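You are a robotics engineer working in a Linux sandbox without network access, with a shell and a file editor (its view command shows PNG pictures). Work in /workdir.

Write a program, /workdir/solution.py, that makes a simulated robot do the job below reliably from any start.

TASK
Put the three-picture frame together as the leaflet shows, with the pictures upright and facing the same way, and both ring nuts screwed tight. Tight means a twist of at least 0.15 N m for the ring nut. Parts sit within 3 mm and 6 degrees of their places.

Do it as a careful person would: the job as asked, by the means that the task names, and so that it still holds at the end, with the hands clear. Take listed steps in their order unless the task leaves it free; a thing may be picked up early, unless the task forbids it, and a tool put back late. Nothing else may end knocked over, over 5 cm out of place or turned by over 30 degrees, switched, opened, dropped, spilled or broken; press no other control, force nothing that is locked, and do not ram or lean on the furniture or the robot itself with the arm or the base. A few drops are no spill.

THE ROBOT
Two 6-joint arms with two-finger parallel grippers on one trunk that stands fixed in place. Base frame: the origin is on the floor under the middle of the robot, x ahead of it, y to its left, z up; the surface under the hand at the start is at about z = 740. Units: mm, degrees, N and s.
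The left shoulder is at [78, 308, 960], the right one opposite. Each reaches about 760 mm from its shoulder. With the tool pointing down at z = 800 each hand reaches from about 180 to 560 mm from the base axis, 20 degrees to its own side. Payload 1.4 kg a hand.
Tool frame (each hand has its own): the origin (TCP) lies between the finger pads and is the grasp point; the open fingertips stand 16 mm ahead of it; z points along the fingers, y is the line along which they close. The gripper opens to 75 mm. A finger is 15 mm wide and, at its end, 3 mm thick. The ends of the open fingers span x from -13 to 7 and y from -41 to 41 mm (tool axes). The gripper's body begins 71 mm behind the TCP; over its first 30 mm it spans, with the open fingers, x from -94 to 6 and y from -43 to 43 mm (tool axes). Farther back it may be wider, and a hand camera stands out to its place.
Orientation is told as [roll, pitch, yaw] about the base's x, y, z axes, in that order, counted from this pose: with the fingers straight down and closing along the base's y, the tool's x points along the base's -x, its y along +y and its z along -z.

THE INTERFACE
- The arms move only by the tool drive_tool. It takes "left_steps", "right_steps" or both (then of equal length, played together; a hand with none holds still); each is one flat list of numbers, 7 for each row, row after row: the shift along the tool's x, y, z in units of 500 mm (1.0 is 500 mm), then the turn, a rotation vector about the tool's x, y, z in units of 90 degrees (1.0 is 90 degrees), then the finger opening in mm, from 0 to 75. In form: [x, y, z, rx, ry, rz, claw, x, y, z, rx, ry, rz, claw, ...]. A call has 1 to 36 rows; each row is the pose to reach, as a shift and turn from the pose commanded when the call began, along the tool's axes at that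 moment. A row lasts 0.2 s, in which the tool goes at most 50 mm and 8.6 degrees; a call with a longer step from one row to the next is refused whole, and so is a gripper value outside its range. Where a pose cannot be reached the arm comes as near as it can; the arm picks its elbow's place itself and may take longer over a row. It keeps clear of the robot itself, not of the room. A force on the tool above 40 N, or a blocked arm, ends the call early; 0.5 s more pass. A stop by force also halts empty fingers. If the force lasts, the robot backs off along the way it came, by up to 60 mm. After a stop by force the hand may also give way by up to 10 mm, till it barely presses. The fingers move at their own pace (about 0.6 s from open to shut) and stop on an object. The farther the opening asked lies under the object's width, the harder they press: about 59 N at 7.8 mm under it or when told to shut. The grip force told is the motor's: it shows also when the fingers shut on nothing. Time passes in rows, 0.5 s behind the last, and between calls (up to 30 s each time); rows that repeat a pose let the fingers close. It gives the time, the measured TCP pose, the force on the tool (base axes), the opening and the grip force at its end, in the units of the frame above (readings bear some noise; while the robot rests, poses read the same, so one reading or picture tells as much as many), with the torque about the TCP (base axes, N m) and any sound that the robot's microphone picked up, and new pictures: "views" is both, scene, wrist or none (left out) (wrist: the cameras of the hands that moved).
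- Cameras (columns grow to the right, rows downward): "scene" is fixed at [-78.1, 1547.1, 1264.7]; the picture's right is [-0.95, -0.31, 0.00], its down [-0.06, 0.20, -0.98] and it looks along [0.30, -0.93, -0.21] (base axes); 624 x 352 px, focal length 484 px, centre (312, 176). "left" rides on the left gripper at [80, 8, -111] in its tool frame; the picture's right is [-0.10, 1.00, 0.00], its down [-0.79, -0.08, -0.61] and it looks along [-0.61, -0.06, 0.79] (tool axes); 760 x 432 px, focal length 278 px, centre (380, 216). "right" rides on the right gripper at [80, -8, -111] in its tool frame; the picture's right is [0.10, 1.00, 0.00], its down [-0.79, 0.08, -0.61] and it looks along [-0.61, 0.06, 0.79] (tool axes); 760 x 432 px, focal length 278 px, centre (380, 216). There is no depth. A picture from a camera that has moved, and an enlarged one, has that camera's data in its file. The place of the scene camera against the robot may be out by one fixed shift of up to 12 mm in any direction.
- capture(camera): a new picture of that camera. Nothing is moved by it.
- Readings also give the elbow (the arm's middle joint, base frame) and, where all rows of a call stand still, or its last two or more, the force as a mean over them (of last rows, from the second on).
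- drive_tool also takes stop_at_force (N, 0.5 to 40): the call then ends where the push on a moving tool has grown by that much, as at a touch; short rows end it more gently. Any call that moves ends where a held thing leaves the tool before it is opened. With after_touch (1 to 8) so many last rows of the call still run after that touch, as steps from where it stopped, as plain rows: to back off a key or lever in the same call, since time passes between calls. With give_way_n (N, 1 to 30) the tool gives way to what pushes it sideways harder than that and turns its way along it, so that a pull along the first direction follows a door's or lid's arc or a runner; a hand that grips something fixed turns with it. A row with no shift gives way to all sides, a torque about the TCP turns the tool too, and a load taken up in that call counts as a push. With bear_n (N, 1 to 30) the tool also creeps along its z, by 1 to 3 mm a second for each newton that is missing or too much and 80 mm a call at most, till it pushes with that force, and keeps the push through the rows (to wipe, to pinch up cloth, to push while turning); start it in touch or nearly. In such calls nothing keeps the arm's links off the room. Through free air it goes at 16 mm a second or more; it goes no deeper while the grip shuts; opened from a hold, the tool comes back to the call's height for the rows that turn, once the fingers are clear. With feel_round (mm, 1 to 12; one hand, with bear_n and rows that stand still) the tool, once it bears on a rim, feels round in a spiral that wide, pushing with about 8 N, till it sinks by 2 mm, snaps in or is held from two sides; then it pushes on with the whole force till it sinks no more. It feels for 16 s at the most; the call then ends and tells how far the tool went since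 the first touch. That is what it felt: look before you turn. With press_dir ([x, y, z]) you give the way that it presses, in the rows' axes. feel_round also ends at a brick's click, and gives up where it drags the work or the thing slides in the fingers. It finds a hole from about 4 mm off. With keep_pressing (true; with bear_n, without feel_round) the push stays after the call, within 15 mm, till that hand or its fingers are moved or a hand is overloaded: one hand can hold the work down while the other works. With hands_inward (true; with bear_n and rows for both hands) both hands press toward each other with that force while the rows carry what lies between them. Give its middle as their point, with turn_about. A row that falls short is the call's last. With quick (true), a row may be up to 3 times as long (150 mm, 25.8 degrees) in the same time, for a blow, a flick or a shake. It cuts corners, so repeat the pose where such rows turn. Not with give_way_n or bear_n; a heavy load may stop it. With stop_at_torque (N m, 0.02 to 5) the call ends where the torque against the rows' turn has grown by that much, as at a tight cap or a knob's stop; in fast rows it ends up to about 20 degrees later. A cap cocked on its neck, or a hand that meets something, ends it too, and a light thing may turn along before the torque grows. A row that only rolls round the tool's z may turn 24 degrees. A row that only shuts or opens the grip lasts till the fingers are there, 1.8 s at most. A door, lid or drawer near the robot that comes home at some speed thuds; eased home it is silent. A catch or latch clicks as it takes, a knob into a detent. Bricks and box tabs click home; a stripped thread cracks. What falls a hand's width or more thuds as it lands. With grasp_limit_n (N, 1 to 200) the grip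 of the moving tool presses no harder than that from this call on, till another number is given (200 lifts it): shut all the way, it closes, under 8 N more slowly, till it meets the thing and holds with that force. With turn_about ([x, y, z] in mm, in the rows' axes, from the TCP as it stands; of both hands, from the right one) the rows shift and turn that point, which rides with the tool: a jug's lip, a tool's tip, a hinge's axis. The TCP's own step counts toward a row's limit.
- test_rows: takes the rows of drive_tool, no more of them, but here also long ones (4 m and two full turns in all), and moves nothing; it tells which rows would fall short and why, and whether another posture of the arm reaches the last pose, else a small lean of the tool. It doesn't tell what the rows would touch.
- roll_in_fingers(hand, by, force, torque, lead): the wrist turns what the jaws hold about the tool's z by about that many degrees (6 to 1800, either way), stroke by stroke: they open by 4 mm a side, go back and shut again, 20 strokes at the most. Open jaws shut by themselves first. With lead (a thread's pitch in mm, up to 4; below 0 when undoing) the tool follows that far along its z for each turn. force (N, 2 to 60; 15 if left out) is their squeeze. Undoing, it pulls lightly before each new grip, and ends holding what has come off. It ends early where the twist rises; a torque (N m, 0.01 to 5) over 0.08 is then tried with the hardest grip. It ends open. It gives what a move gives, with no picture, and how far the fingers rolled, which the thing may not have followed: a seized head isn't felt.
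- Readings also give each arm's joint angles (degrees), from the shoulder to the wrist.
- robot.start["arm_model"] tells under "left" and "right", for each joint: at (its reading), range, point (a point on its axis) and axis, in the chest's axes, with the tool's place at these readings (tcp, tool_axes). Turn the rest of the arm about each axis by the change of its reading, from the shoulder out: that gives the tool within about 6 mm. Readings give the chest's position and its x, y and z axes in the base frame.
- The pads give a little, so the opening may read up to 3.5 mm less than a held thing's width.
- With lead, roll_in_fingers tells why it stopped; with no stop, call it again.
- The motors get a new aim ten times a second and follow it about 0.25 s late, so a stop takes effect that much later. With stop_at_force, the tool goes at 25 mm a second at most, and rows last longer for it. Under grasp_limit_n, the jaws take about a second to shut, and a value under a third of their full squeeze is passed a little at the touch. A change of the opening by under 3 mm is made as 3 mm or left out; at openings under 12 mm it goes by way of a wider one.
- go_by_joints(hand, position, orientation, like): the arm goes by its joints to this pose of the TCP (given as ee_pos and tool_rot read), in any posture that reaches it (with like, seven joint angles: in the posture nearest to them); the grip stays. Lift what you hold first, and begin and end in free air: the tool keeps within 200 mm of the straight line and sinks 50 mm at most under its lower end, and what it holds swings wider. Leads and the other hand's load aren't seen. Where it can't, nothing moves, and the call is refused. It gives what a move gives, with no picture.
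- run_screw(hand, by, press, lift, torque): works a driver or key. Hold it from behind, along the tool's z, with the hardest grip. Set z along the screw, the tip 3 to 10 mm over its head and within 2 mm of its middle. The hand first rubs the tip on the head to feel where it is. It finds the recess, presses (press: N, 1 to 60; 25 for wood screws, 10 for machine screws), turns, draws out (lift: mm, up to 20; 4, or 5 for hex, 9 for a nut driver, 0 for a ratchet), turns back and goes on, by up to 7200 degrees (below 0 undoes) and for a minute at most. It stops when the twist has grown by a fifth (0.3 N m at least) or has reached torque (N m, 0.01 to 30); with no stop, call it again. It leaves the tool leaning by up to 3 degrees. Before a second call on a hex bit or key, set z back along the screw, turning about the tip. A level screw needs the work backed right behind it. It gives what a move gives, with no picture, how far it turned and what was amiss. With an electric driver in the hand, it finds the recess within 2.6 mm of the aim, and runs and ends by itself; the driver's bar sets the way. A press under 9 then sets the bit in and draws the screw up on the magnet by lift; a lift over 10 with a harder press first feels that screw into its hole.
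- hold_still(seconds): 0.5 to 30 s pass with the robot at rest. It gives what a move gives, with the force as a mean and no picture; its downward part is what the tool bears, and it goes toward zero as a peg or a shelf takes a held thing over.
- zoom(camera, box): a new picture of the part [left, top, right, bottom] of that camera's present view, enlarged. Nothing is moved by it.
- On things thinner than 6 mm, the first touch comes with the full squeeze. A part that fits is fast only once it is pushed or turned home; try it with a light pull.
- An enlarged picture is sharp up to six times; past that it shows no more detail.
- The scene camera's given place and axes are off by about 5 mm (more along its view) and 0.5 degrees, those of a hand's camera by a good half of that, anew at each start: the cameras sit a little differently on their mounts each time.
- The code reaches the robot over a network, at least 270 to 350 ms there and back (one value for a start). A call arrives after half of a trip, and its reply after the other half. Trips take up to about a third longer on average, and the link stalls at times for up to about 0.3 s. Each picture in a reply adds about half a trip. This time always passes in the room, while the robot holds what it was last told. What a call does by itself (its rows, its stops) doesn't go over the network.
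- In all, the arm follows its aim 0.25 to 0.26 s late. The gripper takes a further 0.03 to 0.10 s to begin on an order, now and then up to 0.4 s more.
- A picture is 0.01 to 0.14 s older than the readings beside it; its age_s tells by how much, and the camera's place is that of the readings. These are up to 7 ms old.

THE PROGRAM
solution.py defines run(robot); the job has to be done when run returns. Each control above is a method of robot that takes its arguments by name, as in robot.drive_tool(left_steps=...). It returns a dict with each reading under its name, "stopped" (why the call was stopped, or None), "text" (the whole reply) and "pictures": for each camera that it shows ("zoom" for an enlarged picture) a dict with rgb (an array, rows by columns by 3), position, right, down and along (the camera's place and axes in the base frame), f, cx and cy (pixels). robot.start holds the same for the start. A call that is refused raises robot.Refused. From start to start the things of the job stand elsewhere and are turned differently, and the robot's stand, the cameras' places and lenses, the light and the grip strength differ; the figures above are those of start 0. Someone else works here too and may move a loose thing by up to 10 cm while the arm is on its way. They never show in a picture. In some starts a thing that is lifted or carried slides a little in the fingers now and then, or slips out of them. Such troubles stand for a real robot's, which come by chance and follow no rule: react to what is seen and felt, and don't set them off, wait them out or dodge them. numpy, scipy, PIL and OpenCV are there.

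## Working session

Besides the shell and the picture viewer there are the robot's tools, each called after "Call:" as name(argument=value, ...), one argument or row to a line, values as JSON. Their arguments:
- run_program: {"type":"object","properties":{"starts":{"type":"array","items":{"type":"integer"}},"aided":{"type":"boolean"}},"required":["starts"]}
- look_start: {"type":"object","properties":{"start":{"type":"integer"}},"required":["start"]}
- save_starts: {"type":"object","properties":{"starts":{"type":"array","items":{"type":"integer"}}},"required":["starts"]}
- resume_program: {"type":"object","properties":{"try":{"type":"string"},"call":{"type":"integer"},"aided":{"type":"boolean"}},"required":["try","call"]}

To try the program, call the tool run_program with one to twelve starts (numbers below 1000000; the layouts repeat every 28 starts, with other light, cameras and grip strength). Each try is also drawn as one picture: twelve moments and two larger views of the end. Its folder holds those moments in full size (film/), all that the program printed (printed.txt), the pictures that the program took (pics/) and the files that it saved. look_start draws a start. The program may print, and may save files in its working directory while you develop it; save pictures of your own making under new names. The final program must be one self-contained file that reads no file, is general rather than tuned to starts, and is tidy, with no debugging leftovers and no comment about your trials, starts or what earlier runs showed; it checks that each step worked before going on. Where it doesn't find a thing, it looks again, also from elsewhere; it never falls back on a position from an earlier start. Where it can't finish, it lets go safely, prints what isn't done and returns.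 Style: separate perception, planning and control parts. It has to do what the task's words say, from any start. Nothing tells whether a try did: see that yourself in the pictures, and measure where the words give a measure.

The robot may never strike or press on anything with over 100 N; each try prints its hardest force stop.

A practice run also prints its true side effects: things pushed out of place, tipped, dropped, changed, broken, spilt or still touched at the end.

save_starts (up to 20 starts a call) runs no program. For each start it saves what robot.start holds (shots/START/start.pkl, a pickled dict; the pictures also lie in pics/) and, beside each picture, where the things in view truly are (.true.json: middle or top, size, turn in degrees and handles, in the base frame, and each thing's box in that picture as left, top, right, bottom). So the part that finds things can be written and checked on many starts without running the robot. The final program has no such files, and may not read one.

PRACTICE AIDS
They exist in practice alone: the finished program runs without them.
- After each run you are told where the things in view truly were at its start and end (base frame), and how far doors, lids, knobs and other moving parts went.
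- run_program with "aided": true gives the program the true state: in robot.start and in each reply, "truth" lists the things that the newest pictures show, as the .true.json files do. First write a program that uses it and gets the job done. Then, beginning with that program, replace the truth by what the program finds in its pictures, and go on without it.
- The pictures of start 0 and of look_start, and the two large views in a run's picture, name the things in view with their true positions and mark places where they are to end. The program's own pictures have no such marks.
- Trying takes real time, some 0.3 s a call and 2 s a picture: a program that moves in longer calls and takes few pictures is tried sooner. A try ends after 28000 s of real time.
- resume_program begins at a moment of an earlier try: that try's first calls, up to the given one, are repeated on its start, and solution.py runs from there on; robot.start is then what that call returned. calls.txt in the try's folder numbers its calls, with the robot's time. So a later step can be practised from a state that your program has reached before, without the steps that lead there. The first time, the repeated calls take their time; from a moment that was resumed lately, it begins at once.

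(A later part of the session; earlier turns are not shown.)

```bash
cd /workdir && cat src/p10_geom.py src/p20_fit.py src/p30_parts.py
```

```text
"""Assembles the three-picture frame with two soft arms, guided by the hand cameras.

Units are mm and degrees. A pose is a 4 x 4 matrix, in the base frame unless its name says otherwise; most of the
geometry also takes stacks of poses. A nudge is a six-vector: a shift and a rotation vector along a pose's own axes.
"""
import itertools
from collections import namedtuple
from contextlib import suppress
from dataclasses import dataclass
from functools import cached_property, lru_cache, partial

import cv2
import numpy as np
from scipy.linalg import block_diag
from scipy.spatial.transform import Rotation

# ======================================================================================================================
# Geometry
# ======================================================================================================================

EX, EY, EZ = np.eye(3)


def pose(p=(0, 0, 0), R=np.eye(3)):
    p, R = np.asarray(p, float), np.asarray(R, float)
    T = np.zeros(np.broadcast_shapes(p.shape[:-1], R.shape[:-2]) + (4, 4))
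    T[..., :3, :3], T[..., :3, 3], T[..., 3, 3] = R, p, 1
    return T


def shift(x=0.0, y=0.0, z=0.0):
    return pose(np.stack(np.broadcast_arrays(x, y, z), -1))


def turn(axis, degrees):
    """A pure rotation about the axis 0, 1 or 2."""
    c, s = np.cos(np.radians(degrees)), np.sin(np.radians(degrees))
    i, j = (axis + 1) % 3, (axis + 2) % 3
    T = pose(np.zeros(np.shape(degrees) + (3,)))
    T[..., i, i], T[..., i, j], T[..., j, i], T[..., j, j] = c, -s, s, c
    return T


def inv(T):
    R = np.swapaxes(T[..., :3, :3], -1, -2)
    return pose(-(R @ T[..., :3, 3:])[..., 0], R)


def apply(T, points):
    moved = np.asarray(points, float) @ np.swapaxes(T[..., :3, :3], -1, -2)
    return moved + (T[..., None, :3, 3] if T.ndim > 2 else T[:3, 3])


def nudge(d):
    d = np.asarray(d, float)
    return pose(d[..., :3], Rotation.from_rotvec(d[..., 3:], degrees=True).as_matrix())


def offset(A, B):
    """The nudge that takes A to B."""
    D = inv(A) @ B
    return np.concatenate([D[..., :3, 3], Rotation.from_matrix(D[..., :3, :3]).as_rotvec(degrees=True)], -1)


def adjoint(T):
    """Turns a nudge of the pose T into the same motion as a nudge of the frame that T is given in."""
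    R, p = T[:3, :3], T[:3, 3]
    return np.block([[R, np.radians(np.cross(p, R.T).T)], [np.zeros((3, 3)), R]])


def spread(*sigmas):
    return np.diag(np.square(np.hstack(sigmas).astype(float)))


def unit(v):
    return v / np.maximum(np.linalg.norm(v, axis=-1, keepdims=True), 1e-9)


def tilt_of(T):
    return np.degrees(np.arccos(np.clip(T[..., 2, 2], -1, 1)))


def yaw_of(T):
    return np.degrees(np.arctan2(-T[..., 0, 1], T[..., 1, 1]))


def wrap(degrees, period=360.0):
    return (degrees + period / 2) % period - period / 2


def lattice(*axes):
    return np.stack(np.meshgrid(*axes, indexing="ij"), -1).reshape(-1, len(axes)).astype(float)


def corners_of(box):
    return lattice(*np.transpose(box))


def stack(poses):
    return np.concatenate([np.reshape(T, (-1, 4, 4)) for T in poses])


def stepped(poses, mm, degrees):
    """The straight legs that lead on from the first pose through the others, in steps no longer than these."""
    legs = offset(poses[:-1], poses[1:])
    counts = (np.linalg.norm(legs.reshape(-1, 2, 3), axis=2) / (mm, degrees)).max(1).astype(int) + 1
    return stack([start @ nudge(np.outer(np.arange(1, n + 1) / n, leg)) for start, leg, n in zip(poses, legs, counts)])


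# ======================================================================================================================
# The robot's build
# ======================================================================================================================

SENSE = {"left": -1, "right": 1}
FINGERS_DOWN = turn(1, 180)
JOINT_AXES = (2, 1, 1, 1, 0, 2)
JOINT_ZEROS = np.array([0, 0, 90, 90, 90, 0])
JOINT_PLACES = np.array([(0, 0, 0), (20, 0, 0), (0, 0, 264), (245, 0, 60), (0, 0, -74), (0, 0, 0)], float)
JOINT_RANGES = np.array([(-140, -80, 26, -83, 8, -112), (165, 110, 168, 83, 172, 112)], float)
FLANGE = shift(-44, 0, -166.3) @ FINGERS_DOWN
LINK_WEIGHTS = np.array([0, 11.8, 9.8, 4.4, 3.9, 6.9])
LINK_MIDDLES = np.array([(0, 0, 0), (0, 0, 132), (125, 0, 55), (20, 0, -50), (0, 0, -35), (-10, 0, -70)], float)
WIDEST = 75.0


def shoulder(side):
    return np.array([60.0, -300.0 * SENSE[side], 960.0])


def joint_senses(side):
    s = SENSE[side]
    return np.array([s, 1, 1, 1, -s, -s])


def joint_turns(side, q):
    angles = (np.asarray(q, float) - JOINT_ZEROS) * joint_senses(side)
    return [turn(axis, angles[..., k]) for k, axis in enumerate(JOINT_AXES)]


def links(side, q, seats=pose(JOINT_PLACES)):
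    """The poses of the six joints and, last, of the tool; `seats` tells how each joint sits on the one before."""
    poses = [pose(shoulder(side))]
    for seat, rotation in zip(seats, joint_turns(side, q)):
        poses.append(poses[-1] @ seat @ rotation)
    return np.stack(poses[1:] + [poses[-1] @ FLANGE], -3)


def tool_at(side, q):
    return links(side, q)[..., 6, :, :]


def joints_for(side, T, loosely=False):
    """The joint angles, elbow up, that give the tool this pose. Where there are none within the ranges: NaN, or
    with `loosely` some that come near it."""
    wrist = T @ inv(FLANGE)
    x, y, z = np.moveaxis(wrist[..., :3, 3] - shoulder(side), -1, 0)
    azimuth = np.degrees(np.arctan2(y, x))
    R = turn(2, -azimuth) @ wrist
    pitch = np.arctan2(R[..., 0, 2], R[..., 2, 2])
    out, up = np.hypot(x, y) - 20 + 74 * np.sin(pitch), z + 74 * np.cos(pitch)
    upper, fore = 264, np.hypot(245, 60)
    bend = (out ** 2 + up ** 2 - upper ** 2 - fore ** 2) / (2 * upper * fore)
    bend = np.arccos(np.clip(bend, -1, 1))
    lift = np.arctan2(out, up) - np.arctan2(fore * np.sin(bend), upper + fore * np.cos(bend))
    elbow = bend + np.arctan2(60, 245)
    angles = np.stack([np.radians(azimuth), lift, elbow - np.pi / 2, pitch + np.pi / 2 - lift - elbow,
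                       np.arcsin(np.clip(-R[..., 1, 2], -1, 1)), np.arctan2(R[..., 1, 0], R[..., 1, 1])], -1)
    q = np.degrees(angles) * joint_senses(side) + JOINT_ZEROS
    allowed = np.all((q >= JOINT_RANGES[0]) & (q <= JOINT_RANGES[1]), -1)
    return np.where(allowed[..., None] | loosely, q, np.nan)


def joint_jacobian(side, q):
    """The nudge of the tool for one degree of each joint."""
    poses = links(side, q)
    return np.stack([adjoint(inv(poses[6]) @ poses[k])[:, 3 + axis] for k, axis in enumerate(JOINT_AXES)], 1) * joint_senses(side)


def weight_torques(side, q):
    """Roughly the torques, in N m, with which the arm's own weight loads its joints."""
    poses = links(side, q)[..., :6, :3, :]
    middles = (poses[..., :3] @ LINK_MIDDLES[..., None])[..., 0] + poses[..., 3]
    torques = []
    for k, axis in enumerate(JOINT_AXES):
        lever = ((middles[..., k:, :] - poses[..., k:k + 1, :, 3]) * LINK_WEIGHTS[k:, None]).sum(-2) / 1000
        torques.append((np.cross(lever, -EZ) * poses[..., k, :, axis]).sum(-1))
    return np.stack(torques, -1) * joint_senses(side)


def camera_mount(side):
    """The hand camera's drawn pose on the tool; its axes are the picture's right, its down and the way it looks."""
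    s = -SENSE[side]
    axes = np.array([[-0.0975 * s, 0.995, 0], [-0.786, -0.077 * s, -0.613], [-0.61, -0.06 * s, 0.79]]).T
    return pose((80, 8 * s, -111), Rotation.from_matrix(axes).as_matrix())


def finger_section(z):
    """A finger's far end along the tool's x, and its thickness, at this height along the tool's z."""
    return np.interp(z, (-56, -44, -28, -8, 16), (-94, -94, -52, -30, -7)), np.interp(z, (-56, -20, -8, 16), (25, 10, 6.5, 3))


def gripper_boxes(opening):
    """Boxes in the tool frame that enclose the hand, apart from its camera."""
    boxes = [((-94, -max(43, opening / 2 + 25), -101), (7, max(43, opening / 2 + 25), -50)), ((-82, -38, -200), (-6, 38, -101))]
    levels = (16, 12, 8, 4, 0, -6, -12, -20, -28, -36, -50)
    for front, back in zip(levels, levels[1:]):
        far, thickness = finger_section(back)
        boxes += [((far, opening / 2, back), (7, opening / 2 + thickness, front)),
                  ((far, -opening / 2 - thickness, back), (7, -opening / 2, front))]
    return np.array(boxes, float)


@lru_cache(maxsize=32)
def gripper_balls(opening):
    """Balls (x, y, z, radius) in the tool frame that stand for the whole hand in clearance checks."""
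    balls = []
    for z in (16, 12, 8, 4, 0, -5, -10, -16, -22, -28, -34, -39, -44, -50):
        far, thickness = finger_section(z)
        across = (far, 7) if z < 16 else (far, -2.5, 2.5, 7)
        balls += [(x, s * y, z, 0) for x in across for y in (opening / 2, opening / 2 + thickness) for s in (-1, 1)]
    balls += [(x, y, z, 8) for x in np.linspace(-88, 0, 7) for y in np.linspace(-37, 37, 6) for z in (-60, -90)]
    balls += [(x, 0, -122, r) for x, r in ((88, 22), (60, 16), (35, 16), (10, 16))]
    balls += [(-44, 0, -120, 36), (-44, 0, -166, 48), (-44, 0, -215, 48)]
    return np.array(balls, float)


# ======================================================================================================================
# Perception: fitting the outlines of known shapes to pictures
# ======================================================================================================================

# The way in which the colour changes on leaving a thing across its edge. ANY has no fixed way; NONE is not used.
NONE, ANY, DARK, TEAL, BRASS, GOLD, PALE, INK = range(-1, 7)
TINTS = np.array([[0, 0, 0], [0.4, 0.4, 0.2], [0.7, -0.28, -0.28], [-0.25, -0.25, 0.8], [-0.5, -0.5, 0.3],
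                  [-0.15, -0.3, -0.55], [0.25, 0.35, 0.4]], np.float32)
OPPONENT = np.array([[1 / 3, 0.8, 0.4], [1 / 3, -0.8, 0.4], [1 / 3, 0.0, -0.8]], np.float32)


class Shot:
    """One picture, whole or enlarged, with the pixel maths of its camera."""

    def __init__(self, picture):
        self.rgb = np.asarray(picture["rgb"])[..., :3]
        self.f = float(picture["f"])
        self.centre = np.array([picture["cx"], picture["cy"]], float) - 0.5
        self.size = np.array(self.rgb.shape[1::-1], float)
        self.smooth = cv2.GaussianBlur(self.rgb.astype(np.float32), (0, 0), 0.7)
        self._edge_maps = {}

    def project(self, points):
        return self.f * points[..., :2] / np.maximum(points[..., 2:], 1.0) + self.centre

    def rays(self, pixels):
        pixels = np.asarray(pixels, float)
        return np.concatenate([(pixels - self.centre) / self.f, np.ones(pixels.shape[:-1] + (1,))], -1)

    def inside(self, pixels, margin=0.0):
        return np.all((pixels >= margin) & (pixels <= self.size - 1 - margin), axis=-1)

    def lookup(self, image, pixels):
        u = np.rint(np.clip(pixels, 0, self.size - 1)).astype(int)
        return image[u[..., 1], u[..., 0]]

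    def edge_maps(self, tint, blur):
        """For twelve outward directions: how well an edge of this tint is supported within `blur` pixels."""
        if (tint, 0) not in self._edge_maps:
            image = cv2.GaussianBlur(self.smooth, (0, 0), 0.7)
            value = image.mean(2) if tint == ANY else image @ TINTS[tint]
            gx, gy = (cv2.Sobel(value, cv2.CV_32F, i, 1 - i, scale=0.125) for i in (1, 0))
            size = np.hypot(gx, gy) + 1e-6
            contrast = (size / (cv2.blur(image.mean(2), (7, 7)) + 25)) ** 2
            strength = 255 * contrast / (contrast + 0.035 ** 2)
            maps = []
            for angle in np.arange(12, dtype=np.float32) * np.float32(np.pi / 6):
                agree = (gx * np.cos(angle) + gy * np.sin(angle)) / size
                agree = np.square(agree if tint == ANY else np.maximum(agree, 0))
                maps.append((strength * agree * agree * agree).astype(np.uint8))
            self._edge_maps[tint, 0] = maps
        if (tint, blur) not in self._edge_maps:
            reach, box = np.ones((blur | 1, blur | 1), np.uint8), (int(1.2 * blur) | 1,) * 2
            self._edge_maps[tint, blur] = np.array([cv2.blur(cv2.blur(cv2.dilate(m, reach), box), box) for m in self._edge_maps[tint, 0]])
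        return self._edge_maps[tint, blur]


class Shape:
    """Straight edges and cylinders that show in a picture, and the boxes that hide what lies behind them.
    No picture tells the shape's pose better than to `mm` and `degrees`."""

    def __init__(self, mm=0.08, degrees=0.08):
        self.edges, self.cylinders, self.boxes = [], [], np.zeros((0, 2, 3))
        self.error = spread([mm] * 3, [degrees] * 3)

    def ridge(self, a, b, face, other, tint, crease=NONE):
        """A convex edge between two faces; `crease` is its tint where both of them show."""
        self.edges.append((np.array([a, b], float), np.array([face, other], float), tint, crease, False))

    def mark(self, a, b, face, outward, tint):
        """A border within one face, or of a face whose neighbour does not matter."""
        self.edges.append((np.array([a, b], float), np.array([face, outward], float), tint, tint, True))

    def patch(self, corners, face, tint):
        """The border of a patch whose corners run counter-clockwise about the normal of its face."""
        for a, b in zip(corners, np.roll(corners, -1, 0)):
            self.mark(a, b, face, np.cross(b - a, face), tint)

    def loft(self, rings, tint, crease=NONE):
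        """A body through counter-clockwise rings of corners, from the lowest ring to the highest."""
        rings = np.asarray(rings, float)
        ahead = np.roll(rings, -1, 1)
        sides = unit(np.cross((ahead - rings)[:-1], np.diff(rings, axis=0)))
        faces = np.concatenate([np.broadcast_to(-EZ, rings[:1].shape), sides, np.broadcast_to(EZ, rings[:1].shape)])
        for level, k in np.ndindex(*rings.shape[:2]):
            self.ridge(rings[level, k], ahead[level, k], faces[level, k], faces[level + 1, k], tint, crease)
            if level < len(sides) and np.cross(sides[level, k - 1], sides[level, k])[2] > 0:
                self.ridge(rings[level, k], rings[level + 1, k], sides[level, k - 1], sides[level, k], tint, crease)

    def cylinder(self, a, b, radius, tint):
        self.cylinders.append((np.array([a, b], float), radius, tint))

    def solid(self, low, high):
        self.boxes = np.concatenate([self.boxes, [[low, high]]])

    @cached_property
    def _edge_table(self):
        return [np.array(column) for column in zip(*self.edges)]

    def outline(self, eye):
        """The edges seen from this point: their ends, ordered so that the outside lies to the left, and their tints."""
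        ends, faces, tints, creases, flat = self._edge_table
        facing = np.einsum("nfi,ni->nf", faces, unit(eye - ends.mean(1)))
        both = ~flat & (facing.min(1) > 0.02)
        tints = np.where(both, creases, tints)
        keep = np.where(flat, facing[:, 0] > 0.1, facing.max(1) > 0.02) & (tints != NONE)
        ends, out, tints = ends[keep], np.where((flat | both)[:, None], faces[:, 1], faces.sum(1))[keep], tints[keep]
< truncated lines 334-365 >
...// length + 1, 200), 0).astype(int)
    edge = np.repeat(np.arange(len(ends)), counts)
    index = np.arange(len(edge)) - np.repeat(np.cumsum(counts) - counts, counts)
    trim = np.minimum(0.2, (1.5 + shot.f / 600) / span[edge])[:, None]
    along = trim + (1 - 2 * trim) * (index[:, None] + (0, 1)) / counts[edge, None]
    pieces = ends[edge, :1] + along[..., None] * (ends[edge, 1:] - ends[edge, :1])
    points = apply(seen, pieces.reshape(-1, 3))
    good = (points[:, 2] > 20) & shot.inside(shot.project(points), 3)
    good[good] = ~hidden(points[good], [(seen, shape.boxes, -0.4)] + blockers)
    good = good.reshape(-1, 2).all(1)
    return pieces[good], tints[edge[good]]


def outward(ends):
    return unit(ends[..., 1, :] - ends[..., 0, :]) @ np.array([[0.0, -1.0], [1.0, 0.0]])


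def pixel_jacobian(shot, seen, points, normals):
    """Pixels that each point moves along its normal for a unit nudge of the shape."""
    c = apply(seen, points)
    pull = shot.f / c[:, 2:] * np.c_[normals, -(normals * c[:, :2]).sum(1) / c[:, 2]] @ seen[:3, :3]
    return np.c_[pull, np.radians(np.cross(points, pull))]


def edge_candidates(shot, ends, tints, reach, count=4):
    """The strongest edges across each piece: their outward distances from it in pixels and their strengths."""
    along = np.linspace(0, 1, 10)[None, :, None, None]
    across = np.arange(-reach - 2, reach + 2.01, 0.5)
    grid = (ends[:, None, None, 0] * (1 - along) + ends[:, None, None, 1] * along
            + across[:, None] * outward(ends)[:, None, None])
    flat = grid.reshape(-1, len(across), 2).astype(np.float32)
    strip = cv2.remap(shot.smooth, flat[..., 0], flat[..., 1], cv2.INTER_CUBIC, borderMode=cv2.BORDER_REPLICATE)
    profile = strip.reshape(len(ends), 10, -1, 3).mean(1)
    profile = cv2.GaussianBlur(profile, (0, 1), sigmaX=1.0 if shot.f < 500 else 2.0, borderType=cv2.BORDER_REPLICATE)
    change = profile[:, 2:] - profile[:, :-2]
    slope = np.where(tints[:, None] == ANY, np.linalg.norm(change @ OPPONENT, axis=2),
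                     np.einsum("nwc,nc->nw", change, TINTS[tints]))
    left, mid, right = slope[:, :-2], slope[:, 1:-1], slope[:, 2:]
    size = np.where((mid > left) & (mid >= right) & (mid > 0), mid / (profile[:, 2:-2].mean(2) + 25), 0)
    where = across[2:-2] + 0.25 * (left - right) / np.minimum(left - 2 * mid + right, -1e-6)
    best = np.argsort(-size, axis=1)[:, :count]
    size = np.take_along_axis(size, best, 1)
    return np.where(size > 0, np.take_along_axis(where, best, 1), 0), size ** 2 / (size ** 2 + 0.022 ** 2)


class Fit:
    """A shape's pose in the camera, the information (inverse covariance) that the picture gave about it,
    the share of its outline that was found, and the number of pieces in that outline."""

    def __init__(self, seen, information=np.zeros((6, 6)), support=0.0, pieces=0):
        self.seen, self.information, self.support, self.pieces = seen, information, support, pieces


def refine(shape, seen, shot, blockers, doubt, prior, slack=(1.6, 0.8, 0.5)):
    """Pulls the outline onto the edges nearby. `doubt` is the covariance of the pose `prior`; `slack` tells
    how far off, in mm, edges are looked for in each round."""
    stiffness = np.linalg.inv(doubt)
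    fit = Fit(seen)
    for give in slack:
        pieces, tints = visible_pieces(shape, seen, shot, blockers)
        if len(pieces) < 3:
            return Fit(seen)
        ends = shot.project(apply(seen, pieces))
        per_mm = shot.f / apply(seen, pieces.mean(1))[:, 2]
        where, strength = edge_candidates(shot, ends, tints, int(np.clip(2.5 * give * np.median(per_mm), 3, 40)))
        J = pixel_jacobian(shot, seen, pieces.mean(1), outward(ends))
        noise = 1.5 * np.hypot(0.35, 0.08 * per_mm)
        home, step = offset(seen, prior), np.zeros(6)
        for part in np.linspace(0, 1, 10):
            sigma = (np.maximum(give * per_mm, noise) ** (1 - part) * noise ** part)[:, None]
            weight = strength * np.exp(-0.5 * ((where - (J @ step)[:, None]) / sigma) ** 2)
            weight /= weight.sum(1, keepdims=True) + 0.15
            scaled = weight * (1.5 / sigma) ** 2
            information = J.T @ (scaled.sum(1)[:, None] * J)
            step = np.linalg.solve(information + stiffness, J.T @ (scaled * where).sum(1) + stiffness @ home)
        seen = seen @ nudge(step)
        fit = Fit(seen, information, float(weight.sum(1).mean() / 0.87), len(J))
    return fit


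def search(shape, seen, shot, blockers, doubt, blurs, tries=600):
    """Random search, within the covariance `doubt`, for the pose whose outline lies best on edges."""
    rng = np.random.default_rng(0)
    stiffness = np.linalg.inv(doubt)
    steps = rng.multivariate_normal(np.zeros(6), doubt, 4 * tries)
    best = seen
    for blur in blurs:
        pieces, tints = visible_pieces(shape, best, shot, blockers, 10)
        if len(pieces) < 4:
            break
        keep = np.unique(np.linspace(0, len(pieces) - 1, 130).astype(int))
        pieces, tints = pieces[keep], tints[keep]
        ends = shot.project(apply(seen @ nudge(steps), pieces.reshape(-1, 3))).reshape(len(steps), -1, 2, 2)
        normals, middle = outward(ends), ends.mean(2)
        direction = np.rint(np.arctan2(normals[..., 1], normals[..., 0]) * 6 / np.pi).astype(int) % 12
        u = np.rint(np.clip(middle, 0, shot.size - 1)).astype(int)
        hits = np.zeros(direction.shape)
        for tint in np.unique(tints):
            k = tints == tint
            hits[:, k] = shot.edge_maps(tint, blur)[direction[:, k], u[:, k, 1], u[:, k, 0]] / 255
        score = np.where(shot.inside(middle), hits, 0.25).mean(1) - 0.004 * np.einsum("ni,ij,nj->n", steps, stiffness, steps)
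        elite = steps[np.argsort(-score)[:30]]
        scatter = rng.multivariate_normal(np.zeros(6), 0.5 * np.cov(elite.T) + 1e-3 * doubt, tries)
        steps = np.r_[elite, elite[(30 * rng.random(tries) ** 2).astype(int)] + scatter * rng.choice([0.3, 1.0], (tries, 1))]
        best = seen @ nudge(elite[0])
    return best


def fit_shape(shape, expected, shot, blockers, doubt):
    """The best fit near the expected pose; a search comes first where the outline may lie far from it."""
    pieces, _ = visible_pieces(shape, expected, shot, blockers)
    if len(pieces) < 4:
        return Fit(expected)
    J = pixel_jacobian(shot, expected, pieces.mean(1), outward(shot.project(apply(expected, pieces))))
    pixels = np.sqrt(np.einsum("ni,ij,nj->n", J, doubt, J).mean())
    loose = pixels * apply(expected, pieces.mean(1))[:, 2].mean() / shot.f > 0.6
    fit = refine(shape, expected, shot, blockers, doubt, expected, (1.6, 0.8, 0.5) if loose else (0.8, 0.5))
    if loose or fit.support < 0.7:
        blurs = (25, 15, 15, 9, 9, 5, 5, 3) if pixels > 20 else (15, 9, 9, 5, 5, 3) if pixels > 6 else (9, 5, 5, 3)
        other = refine(shape, search(shape, expected, shot, blockers, 1.5 * doubt, blurs), shot, blockers, doubt, expected)
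        if other.support > fit.support + 0.02 and other.pieces > 0.5 * fit.pieces:
            return other
    return fit


# ======================================================================================================================
# The things of the job. Seen from the robot, x runs through the finished frame, y along it and z up.
# ======================================================================================================================

D = dict(rod=141.1, r=2.17, s1=40.57, s2=121.6, sx=10.35, sy=9.3, w=17.0, bz=-2.0, hz=-10.0, hin=17.6,
         px=10, py=8.95, gd=4.1, gw=3.35, pb=0.5, cw=35, ct=2.5, cb=0.5, hw=17, hl=150, hh=16, hr=3.4, hy=141.2, hb=12.2,
         nr=7.95, nh=13.95, nc=0.75, nz=25.2, nR=10.0, nt=2.03, nb=3.0, fx=6.3, fz=15.1, f2=-5.2, f3=-24.9, t1=3.12, t2=8.06)
TABLE = 740.0
FLOOR_GIVE = 4.5
RAIL_TOP = 777.0
SOCKET_DEPTH = 10.0
SOCKETS = (-121.6, -40.55, 40.55, 121.6)
ROD = 141.1
ROD_TOP = 96.0
HEAD_SEAT, HEAD_TOP = 70.8, 86.8
THREAD_START = 91.2
THREAD_PITCH = 0.8


def ring_of(points, z):
    return np.c_[points, np.full(len(points), z)]


def rectangle(x, y):
    return np.array([(x, -y), (x, y), (-x, y), (-x, -y)], float)


def circle(radius, count=24):
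    angles = np.arange(count) * 2 * np.pi / count
    return radius * np.c_[np.cos(angles), np.sin(angles)]


def finger_shape(opening, D=D):
    shape = Shape()
    for s in (-1, 1):
        y = s * opening / 2
        shape.mark((D["fx"], y, D["fz"]), (D["f2"], y, D["fz"]), -EZ, -s * EY, DARK)
        shape.mark((D["f2"], y, D["fz"]), (D["f3"], y, -8.9), EX, -s * EY, DARK)
        shape.mark((D["fx"], y + s * D["t1"], 13.1), (D["fx"], y + s * D["t2"], -14.9), EX, s * EY, DARK)
        shape.mark((D["fx"], y, D["fz"]), (D["fx"], y + s * 3, D["fz"]), EX, EZ, DARK)
    return shape


def foot_shape(D=D):
    """The foot rail in its holder, from the middle of its top face."""
    shape, w = Shape(), D["w"]
    shape.solid((-w, -150, -20), (w, 150, 0))
    for s in (-1, 1):
        shape.ridge((s * w, -150, 0), (s * w, 150, 0), EZ, s * EX, DARK)
        shape.ridge((-w, s * 149.8, 0), (w, s * 149.8, 0), EZ, s * EY, DARK, ANY)
        shape.mark((s * w, -140, D["bz"]), (s * w, 140, D["bz"]), s * EX, EZ, GOLD)
        shape.mark((s * D["hin"], -148, D["hz"]), (s * D["hin"], 148, D["hz"]), s * EX, -EZ, DARK)
        shape.cylinder((0, s * D["rod"], 3), (0, s * D["rod"], 81), D["r"], BRASS)
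        shape.cylinder((0, s * D["rod"], 84), (0, s * D["rod"], 93), 2.4, BRASS)
        shape.solid((-1.8, s * ROD - 1.8, 0), (1.8, s * ROD + 1.8, ROD_TOP))
    for y in (-D["s2"], -D["s1"], D["s1"], D["s2"]):
        shape.patch(ring_of(rectangle(D["sx"], D["sy"]) + (0, y), 0), EZ, DARK)
    return shape


def post_shape(D=D):
    """A post from the middle of its lower end; the grooves face along y."""
    def section(inset):
        x, y, slot, floor = D["px"] - inset, D["py"] - inset, D["gw"] + inset, D["py"] - D["gd"] - inset
        half = np.array([(x, y), (slot, y), (slot, floor), (-slot, floor), (-slot, y), (-x, y)])
        return np.r_[half, -half]
    shape = Shape()
    shape.loft([ring_of(section(0), 0), ring_of(section(0), 86)], TEAL, ANY)
    shape.solid((D["gw"], -D["py"], 0), (D["px"], D["py"], 86))
    shape.solid((-D["px"], -D["py"], 0), (-D["gw"], D["py"], 86))
    shape.solid((-D["px"], D["gd"] - D["py"], 0), (D["px"], D["py"] - D["gd"], 86))
    return shape


def card_shape(D=D):
    """A picture from the middle of its lower edge; it faces along -x."""
    shape = Shape()
    shape.loft([ring_of(rectangle(D["ct"], D["cw"]), z) for z in (0, 70)], ANY, ANY)
    shape.solid((-2.5, -35, 0), (2.5, 35, 70))
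    return shape


def head_shape(D=D):
    """The head rail from the middle of its underside."""
    shape = Shape()
    shape.loft([ring_of(rectangle(D["hw"], D["hl"]), z) for z in (0, D["hh"])], DARK, ANY)
    shape.solid((-17, -150, 0), (17, 150, 16))
    for s in (-1, 1):
        shape.patch(ring_of(circle(D["hr"], 10) + (0, s * D["hy"]), D["hh"]), EZ, DARK)
        shape.mark((s * D["hw"], -140, D["hb"]), (s * D["hw"], 140, D["hb"]), s * EX, EZ, GOLD)
    return shape


def nut_shape(D=D):
    """A ring nut from the middle of its seating face; one looks through its ring along x."""
    shape, r, c, h = Shape(), D["nr"], D["nc"], D["nh"]
    shape.loft([ring_of(circle(radius), z) for radius, z in ((r - c, 0), (r, c), (r, h - c), (r - c, h))], BRASS)
    for box in ((5.4, 5.4), (7.1, 2.8), (2.8, 7.1)):
        shape.solid((-box[0], -box[1], 0), (box[0], box[1], h))
    ring = np.c_[np.zeros(12), circle(D["nR"], 12) + (0, D["nz"])]
    for a, b in zip(ring, np.roll(ring, -1, 0)):
        if a[2] + b[2] > 2 * D["nz"] - 17.5:
            shape.cylinder(a, b, D["nt"], BRASS)
    return shape


def tray_shape():
    """A tray from the middle of its underside."""
    shape = Shape(1.5, 0.5)
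    shape.loft([ring_of(rectangle(161, 101), 0), ring_of(rectangle(165, 105), 11)], PALE)
    return shape


def leaflet_shape():
    """The leaflet, which stands like a tent, from the middle of the table under it."""
    shape = Shape(2.0, 0.7)
    corners = np.array([(-96, 210, 0), (-96, -210, 0), (37, -210, 265), (37, 210, 265)], float)
    face = unit(np.array([-265.0, 0, 133]))
    for a, b in ((0, 1), (1, 2), (3, 0)):
        shape.mark(corners[a], corners[b], face, np.cross(corners[b] - corners[a], face), PALE)
    return shape


class Kind:
    """What things of one sort share: outline, boxes that hide (screen) and boxes to keep clear of (bounds)."""

    def __init__(self, name, shape, bounds):
        self.name, self.shape, self.bounds = name, shape, np.array(bounds, float)
        self.screen = shape.boxes if shape and len(shape.boxes) else self.bounds
        low, high = self.bounds[:, 0].min(0), self.bounds[:, 1].max(0)
        self.middle, self.half, self.size = (low + high) / 2, (high - low) / 2, (high - low).max()

    @cached_property
    def balls(self):
        """Points along the edges of the bounds, and balls (x, y, z, radius) that fill them."""
        balls = []
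        for low, high in self.bounds:
            radius = (high - low).min() / 2
            steps = [np.linspace(a + radius, b - radius, int(np.ceil((b - a - 2 * radius) / 9)) + 1) for a, b in zip(low, high)]
            balls.append(ring_of(list(itertools.product(*steps)), radius))
            balls += [ring_of(np.linspace(a, b, int(np.abs(a - b).sum() / 14) + 2), 0)
                      for a, b in itertools.combinations(corners_of((low, high)), 2) if np.count_nonzero(a - b) == 1]
        return np.unique(np.concatenate(balls), axis=0)


FOOT = Kind("foot rail", foot_shape(), [((-17, -150, -20), (17, 150, 0))] + [((-2.2, y - 2.2, 0), (2.2, y + 2.2, ROD_TOP)) for y in (-ROD, ROD)])
HOLDER = Kind("holder", None, [((-40, -167, -37), (40, 167, -11))])
POST = Kind("post", post_shape(), [((-10, -9, 0), (10, 9, 86))])
CARD = Kind("picture", card_shape(), [((-2.5, -35, 0), (2.5, 35, 70))])
HEAD = Kind("head rail", head_shape(), [((-17, -150, 0), (17, 150, 16))])
NUT = Kind("ring nut", nut_shape(), [((-8, -8, 0), (8, 8, 14)), ((-2, -12, 14), (2, 12, 37))])
COLLAR = Kind("collar", None, [((-17, -16, -3), (17, 16, 13))])
STAND = Kind("picture stand", None, [((-10.5, -43, -3), (10.5, 43, 15))])
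TRAY = Kind("tray", tray_shape(), [((-165, -105, 0), (165, 105, 5 - FLOOR_GIVE))]
            + [((x - 3, -105, 0), (x + 3, 105, 12 - FLOOR_GIVE)) for x in (-162, 162)]
            + [((-165, y - 3, 0), (165, y + 3, 12 - FLOOR_GIVE)) for y in (-102, 102)])
PEG = Kind("peg", None, [((-3.3, -3.3, 0), (3.3, 3.3, 10))])
LEAFLET = Kind("leaflet", leaflet_shape(), [((-96 + 16 * k, -210, 0), (96, 210, 33 * (k + 1))) for k in range(8)])

SUPPORTS = {FOOT: HOLDER, POST: COLLAR, CARD: STAND}
LEFT_FIXTURES = [(kind, shift(x, y, 5)) for kind, x in ((COLLAR, -100), (COLLAR, -30), (PEG, 70)) for y in (-40, 50)]
RIGHT_FIXTURES = [(STAND, shift(x, -36, 5)) for x in (-100, 0, 100)]
RING = np.array([0, 0, 25.2])
LYING = shift(z=11.15) @ turn(1, 105)
```

```bash
cd /workdir && cat src/p40_spot.py src/p50_map.py
```

```text
# ======================================================================================================================
# Perception: spotting things anywhere on the table by their colours
# ======================================================================================================================

@dataclass
class Clue:
    """How a kind of thing is spotted. Points and poses are given from the ground under the thing's middle."""
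    colour: str             # shows at the points `inner`
    inner: np.ndarray
    against: str            # does not show at the points `outer`
    outer: np.ndarray
    rests: list             # the poses that the thing may have
    least: float            # the score that a place needs
    support: float = 0.65   # the share of the outline that then has to be found there
    pieces: int = 15        # and the number of its pieces that have to show
    view: float = 0.85      # the share of the points that has to be in view
    step: float = 3         # places are tried on a grid of this size, at these yaws, from `nearest` mm ahead on
    yaws: range = range(1)
    nearest: float = 220
    level: float = TABLE + 4
    give: float = 2.5       # how far the level, the tilt and the yaw may be off
    sway: float = 0.4
    spin: float = 3.0


def rail_points(height):
    along = np.linspace(-144, 144, 19)
    return ("walnut", lattice((-10, 10), along, height),
            "walnut", np.r_[lattice((-34, 34), along[::3], height), lattice((-8, 0, 8), (-170, -160, 160, 170), height)])


def tray_rim(out):
    return np.r_[lattice((-165 - out, 165 + out), np.linspace(-90, 90, 6), 8), lattice(np.linspace(-140, 140, 8), (-105 - out, 105 + out), 8)]


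CLUES = {
    FOOT: Clue(*rail_points(RAIL_TOP - TABLE), [shift(z=RAIL_TOP - TABLE)], 0.7, view=0.7, step=7, yaws=range(-24, 25, 3),
               level=TABLE, give=0.3, sway=0.1),
    HEAD: Clue(*rail_points(14), [shift(y=y) for y in range(-60, 61, 20)], 0.7, support=0.8, step=7, yaws=range(0, 180, 4)),
    TRAY: Clue("pale", tray_rim(-12), "pale", tray_rim(15), [np.eye(4)], 0.65, view=0.7, step=10, yaws=range(-90, 90, 5),
               level=TABLE, give=0.5, sway=0.2),
    LEAFLET: Clue("pale", np.r_[lattice(-90, np.linspace(-195, 195, 9), 10), lattice(-71, np.linspace(-195, 195, 9), 50)],
                  "pale", np.r_[lattice(-110, np.linspace(-195, 195, 9), 0), lattice(-90, (-250, -230, 230, 250), (10, 30))],
                  [np.eye(4)], 0.6, pieces=13, view=0.6, step=10, yaws=range(-24, 25, 4), nearest=600, level=TABLE, give=1.0, sway=1.0),
    POST: Clue("teal", lattice((-5, 5), (-5, 5), np.linspace(20, 82, 5)), "teal", lattice(0, 0, (-12, -6, 108, 116)),
               [turn(2, yaw) for yaw in range(0, 180, 45)], 0.75, spin=15),
    CARD: Clue("art", lattice(0, np.linspace(-16, 16, 5), np.linspace(26, 46, 4)),
               "tinged", np.r_[lattice(0, (-32, 32), (22, 50, 66)), lattice(0, (-15, 0, 15), 66)],
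               [turn(2, yaw) for yaw in (-25, 0, 25)], 0.2, view=0.99, spin=10),
    NUT: Clue("brass", lattice((-8, -3, 3, 8), (-8, -3, 3, 8), 9), "brass", ring_of(circle(30, 10), 9),
              [turn(2, yaw) @ shift(x=-14) @ LYING for yaw in range(0, 360, 40)] + [turn(2, yaw) for yaw in range(0, 180, 45)],
              0.25, pieces=32, view=0.75, sway=7, spin=15),
}
ART_HUES = {"flower": 3.0, "elephant": 42.0, "fish": -123.0}


def chroma(rgb):
    """How red (against green) and how yellow (against blue) colours are, whatever their brightness."""
    return -np.diff(np.log(rgb + 8), axis=-1)


class Overview:
    """A whole picture, with its colours told against the table's own."""
    RANGE = 580

    def __init__(self, shot, camera):
        self.shot, tones = shot, np.dstack([chroma(shot.smooth), np.log(shot.smooth.mean(2) + 8)])
        pixels = shot.project(apply(inv(camera), lattice(np.arange(280, 640, 10), np.arange(-520, 521, 10), TABLE)))
        samples = shot.lookup(tones, pixels[shot.inside(pixels)])
        wood = np.median(samples[np.argsort(samples[:, :2].sum(1))][int(0.6 * len(samples)):int(0.85 * len(samples))], 0)
        red, yellow, light = np.moveaxis(tones - wood, -1, 0)
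        around = cv2.medianBlur(np.clip(128 + 100 * yellow, 0, 255).astype(np.uint8), 41) / 100 - 1.28
        self.colours = {"walnut": np.maximum((red - 0.04) / 0.1, np.minimum((-light - 0.12) / 0.15, (red + 0.14) / 0.06)),
                        "pale": (-red - 0.04) / 0.06, "teal": (-red - 0.3) / 0.15,
                        "art": np.maximum(red - 0.12, -yellow - 0.42) / 0.15, "tinged": np.minimum((red + 0.08) / 0.15, 0.6),
                        "brass": (yellow - around - 0.04) / 0.35}

    def open_view(self, blockers):
        """Which pixels show none of the blockers."""
        columns, rows = (np.arange(1.5, size, 4) for size in self.shot.size)
        shut = hidden(2000 * self.shot.rays(lattice(rows, columns)[:, ::-1]), blockers).reshape(len(rows), -1)
        return cv2.resize(np.uint8(~shut), self.shot.rgb.shape[1::-1], interpolation=cv2.INTER_NEAREST)

    def guess(self, clue, camera, blockers, taken):
        """The likeliest place on the ground for a thing, away from the places `taken`; None if there is none."""
        shot, spots = self.shot, lattice(np.arange(clue.nearest, 900, clue.step), np.arange(-650, 650, clue.step), clue.level)
        spots = spots[np.linalg.norm(spots - camera[:3, 3], axis=1) < self.RANGE + np.ptp(clue.inner[:, 1]) / 2]
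        for place in taken:
            spots = spots[np.linalg.norm((spots - place[:3, 3])[:, :2], axis=1) > 12 + 0.5 * np.ptp(clue.inner[:, :2], axis=0).max()]
        free = self.open_view(blockers)
        colours = [np.float32(np.clip(self.colours[name], 0, 1) * free) for name in (clue.colour, clue.against)]
        best, least = None, clue.least
        for yaw in clue.yaws:
            sums = []
            for points, colour in zip((clue.inner, clue.outer), colours):
                pixels = shot.project(apply(inv(camera), spots)[:, None] + apply(turn(2, yaw), points) @ camera[:3, :3])
                inside = shot.inside(pixels)
                sums.append([(shot.lookup(image, pixels) * inside).mean(1) for image in (colour, free)])
            (inner, seen), (outer, seen_around) = sums
            scores = (inner / np.maximum(seen, 0.1) - outer / np.maximum(seen_around, 0.3)) * np.sqrt(seen) * (seen + seen_around > 2 * clue.view)
            if len(scores) and scores.max() > least:
                best, least = pose(spots[scores.argmax()]) @ turn(2, yaw), scores.max()
        SCORE[0] = least
        return best


def art_hue(shot, seen):
    """The hue, in degrees, of what is painted on a picture that stands at the pose `seen` in the camera."""
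    tones = chroma(shot.lookup(shot.smooth, shot.project(apply(seen, lattice(-2.5, np.arange(-31, 32), np.arange(20, 67))))))
    tones -= np.median(tones[np.argsort(np.linalg.norm(tones, axis=1))[:len(tones) // 3]], 0)
    painted = tones[np.argsort(-np.linalg.norm(tones, axis=1))[:len(tones) // 5]]
    return np.degrees(np.arctan2(*np.median(painted, 0)[::-1]))


# ======================================================================================================================
# Perception: one Kalman filter over the errors of both arms and the poses of all things
# ======================================================================================================================

class Hand:
    """Where a tool truly is: its arm's readings, put right by what has been learned of that arm.

    The errors are a nudge of each joint's seat, the joints' sag under the arm's weight, their backlash, a nudge of
    the tool that holds only near the present posture, and a nudge of the camera on its mount.
    """
    SEATS, SAG, BACKLASH, DRIFT, MOUNT = slice(0, 36), slice(36, 42), slice(42, 48), slice(48, 54), slice(54, 60)
    USUAL_TORQUES = np.array([0, 9, 5.5, 0.4, 0, 0])
    DRIFT_DOUBT = spread([0.8] * 3, [0.2] * 3)
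    DOUBT = block_diag(spread(9, 3, 4, 0.6, 0.6, 0.8), spread(0.5, 0.4, 0.5, 0.3, 1.0, 0.2), spread(0.5, 0.4, 1.0, 0.2, 0.8, 0.25),
                       spread(0.5, 0.4, 2.4, 0.1, 2.0, 0.1), spread(1.3, 0.4, 0.5, 1.4, 0.25, 0.1), spread(1.3, 1.8, 4.0, 0.25, 0.1, 1.7),
                       spread(0.01, 0.04, 0.4, 0.4, 0.5, 0.01), spread(0.04, 0.03, 0.03, 0.02, 0.04, 0.03),
                       DRIFT_DOUBT, spread([2.6] * 3, [0.25] * 3))

    def __init__(self, side):
        self.side, self.block = side, None
        self.errors = np.zeros(len(self.DOUBT))
        self.errors[self.BACKLASH] = 0.13, 0.03, 0.0, 0.0, 0.06, 0.03
        self.reading, self.play, self.opening = None, np.zeros(6), WIDEST

    @property
    def joints(self):
        return self.reading + self.errors[self.BACKLASH] * self.play

    def links(self, q):
        sag = self.errors[self.SAG] * (weight_torques(self.side, q) - self.USUAL_TORQUES)
        return links(self.side, q + sag, pose(JOINT_PLACES) @ nudge(self.errors[self.SEATS].reshape(6, 6)))

    def tool_at(self, q):
        return self.links(q)[..., 6, :, :] @ nudge(self.errors[self.DRIFT])

    def joints_for(self, T, loosely=False):
        """The joint angles that truly put the tool at T; NaN where it cannot be reached, unless `loosely`."""
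        q = joints_for(self.side, T, loosely=True)
        for last in (False, False, True):
            q = joints_for(self.side, tool_at(self.side, q) @ inv(self.tool_at(q)) @ T, loosely or not last)
        return q

    @property
    def pose(self):
        return self.tool_at(self.joints)

    @property
    def mount(self):
        return camera_mount(self.side) @ nudge(self.errors[self.MOUNT])

    @property
    def camera(self):
        return self.pose @ self.mount

    def jacobian(self, size):
        poses, J = self.links(self.joints), joint_jacobian(self.side, self.joints)
        seats = [adjoint(inv(poses[6]) @ joint @ inv(rotation)) for joint, rotation in zip(poses, joint_turns(self.side, self.joints))]
        load = weight_torques(self.side, self.joints) - self.USUAL_TORQUES
        H = np.zeros((6, size))
        H[:, self.block] = np.hstack(seats + [J * load, J * self.play, np.eye(6), np.zeros((6, 6))])
        return H

    def camera_jacobian(self, size):
        H = adjoint(inv(self.mount)) @ self.jacobian(size)
        H[:, self.block][:, self.MOUNT] = np.eye(6)
        return H

    def correct(self, step):
        self.errors += step


class Thing:
    """A thing of some kind, at a place on its carrier: a hand, another thing, or None for the table."""

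    def __init__(self, kind, place, carrier=None):
        self.kind, self.place, self.carrier, self.block = kind, place, carrier, None

    @property
    def pose(self):
        return self.place if self.carrier is None else self.carrier.pose @ self.place

    def jacobian(self, size):
        H = np.zeros((6, size)) if self.carrier is None else adjoint(inv(self.place)) @ self.carrier.jacobian(size)
        H[:, self.block] = np.eye(6)
        return H

    def correct(self, step):
        self.place = self.place @ nudge(step)


class Map:
    """The two hands, the things, and the joint covariance of all that is unknown about them."""

    def __init__(self):
        self.P, self.things = np.zeros((0, 0)), []
        self.hands = {side: Hand(side) for side in SENSE}
        for hand in self.hands.values():
            self._enter(hand, Hand.DOUBT)

    def _enter(self, body, doubt):
        body.block = slice(len(self.P), len(self.P) + len(doubt))
        self.P = block_diag(self.P, doubt)

    def add(self, kind, place, doubt, carrier=None):
        thing = Thing(kind, place, carrier)
        self._enter(thing, doubt)
        self.things.append(thing)
        return thing

    def remove(self, thing):
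        """Takes a thing off the map, with all that rides on it."""
        for rider in [rider for rider in self.things if rider.carrier is thing]:
            self.remove(rider)
        self.things.remove(thing)
        self.P = np.delete(np.delete(self.P, thing.block, 0), thing.block, 1)
        for other in self.things:
            if other.block.start > thing.block.start:
                other.block = slice(other.block.start - 6, other.block.stop - 6)

    def put(self, thing, place, doubt, carrier=None):
        """Forgets what was known of a thing's place and starts from this one."""
        thing.place, thing.carrier = place, carrier
        self.P[thing.block], self.P[:, thing.block] = 0, 0
        self.P[thing.block, thing.block] = doubt

    def hand_over(self, thing, carrier):
        """Lets a thing ride on another carrier from now on, where it is."""
        place, H = (thing.pose, thing.jacobian(len(self.P))) if carrier is None else self.relative(thing, carrier)[:2]
        self.P[thing.block] = H @ self.P
        self.P[:, thing.block] = self.P @ H.T
        thing.place, thing.carrier = place, carrier

    def loosen(self, thing, doubt):
        self.P[thing.block, thing.block] += doubt

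    def moved(self, hand, degrees):
        """The error that was local to a hand's posture fades as the arm leaves that posture."""
        keep = np.exp(-degrees / 30)
        drift = slice(hand.block.start + Hand.DRIFT.start, hand.block.start + Hand.DRIFT.stop)
        hand.errors[Hand.DRIFT] *= keep
        self.P[drift] *= keep
        self.P[:, drift] *= keep
        self.P[drift, drift] += (1 - keep ** 2) * Hand.DRIFT_DOUBT

    def jolted(self, hand):
        """A hand that bears on something lies a little elsewhere than its joints tell."""
        self.P[hand.block, hand.block][Hand.DRIFT, Hand.DRIFT] += Hand.DRIFT_DOUBT

    def distrust(self, hand):
        """Leaves room to unlearn what false fits may have taught about an arm."""
        self.P[hand.block, hand.block][Hand.SEATS, Hand.SEATS] += 0.03 * Hand.DOUBT[Hand.SEATS, Hand.SEATS]

    def _correct(self, step):
        for body in [*self.hands.values(), *self.things]:
            body.correct(step[body.block])

    def _update(self, H, gain, pull):
        """A Kalman step in information form: `pull` is the measurement times its information `gain`.
        Returns the matrix that turned the pull into the correction."""
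        lever = self.P @ H.T @ np.linalg.inv(np.eye(len(H)) + gain @ H @ self.P @ H.T)
        self.P = self.P - lever @ gain @ H @ self.P
        self.P = (self.P + self.P.T) / 2
        self._correct(lever @ pull)
        return lever

    def relative(self, body, base):
        """A body's pose on another body, the rows that tie its nudge to the state, and its covariance."""
        place = inv(base.pose) @ body.pose
        H = body.jacobian(len(self.P)) - adjoint(inv(place)) @ base.jacobian(len(self.P))
        return place, H, H @ self.P @ H.T

    def expect(self, body, hand):
        """The same for a body's pose in a hand's camera."""
        seen = inv(hand.camera) @ body.pose
        H = body.jacobian(len(self.P)) - adjoint(inv(seen)) @ hand.camera_jacobian(len(self.P))
        return seen, H, H @ self.P @ H.T + 1e-6 * np.eye(6)

    def saw(self, body, hand, fit, error):
        """Takes in a fit that was made with the present expectation as its prior, and whose shape has this error.

        From afar the size of a thing tells little of its distance. Like pictures err alike, so a fit counts for
        little where the map knows better already. A second step makes up for the curvature of a large correction.
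        """
        seen, H, doubt = self.expect(body, hand)
        ray = inv(seen)[:3, 3]
        if np.linalg.norm(ray) > 280:
            error = error + np.pad(np.outer(unit(ray), unit(ray)), (0, 3)) * (2.5 * (np.linalg.norm(ray) - 280) / body.kind.size) ** 2
        temper = np.linalg.inv(10 * np.eye(6) + fit.information @ error)
        news = np.linalg.matrix_power(temper @ fit.information @ doubt, 2)
        temper = (np.eye(6) - np.linalg.inv(np.eye(6) + news)) @ temper
        gain, pull = temper @ fit.information, temper @ (fit.information + np.linalg.inv(doubt)) @ offset(seen, fit.seen)
        lever = self._update(H, gain, pull)
        self._correct(lever @ gain @ offset(inv(hand.camera) @ body.pose, seen @ nudge(H @ lever @ pull)))

    def glimpsed(self, thing, hand, place, mm, degrees):
        """Takes in that a thing shows in the direction, and with the yaw, that it would have at this place."""
        seen, H, _ = self.expect(thing, hand)
        ray, up = unit(inv(seen)[:3, 3]), thing.pose[2, :3]
        gain = block_diag((np.eye(3) - np.outer(ray, ray)) / mm ** 2, np.outer(up, up) / degrees ** 2)
        self._update(H, gain, gain @ offset(thing.pose, place))

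    def memory(self):
        return self.P.copy(), [hand.errors.copy() for hand in self.hands.values()], [thing.place for thing in self.things]

    def recall(self, memory):
        """Takes back all that was learned since the memory was made."""
        self.P = memory[0].copy()
        for hand, errors in zip(self.hands.values(), memory[1]):
            hand.errors = errors.copy()
        for thing, place in zip(self.things, memory[2]):
            thing.place = place

    def rests(self, thing, point, height, sigma, base=None):
        """Takes in that a point of a thing is at this height, over the floor or over another thing's origin."""
        place, H = (thing.pose, thing.jacobian(len(self.P))) if base is None else self.relative(thing, base)[:2]
        row = np.r_[place[2, :3], np.radians(np.cross(point, place[2, :3]))][None] @ H
        self._update(row, np.eye(1) / sigma ** 2, np.array([height - apply(place, point)[2]]) / sigma ** 2)

    def blockers(self, hand, but=None):
        """What may hide something from a hand's camera."""
        back = inv(hand.camera)
        found = [(back @ other.pose, gripper_boxes(other.opening), 0.7 if other is hand else 4.0)
                 for other in self.hands.values() if other is not but]
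        return found + [(back @ thing.pose, thing.kind.screen, 0.5) for thing in self.things if thing is not but]
```

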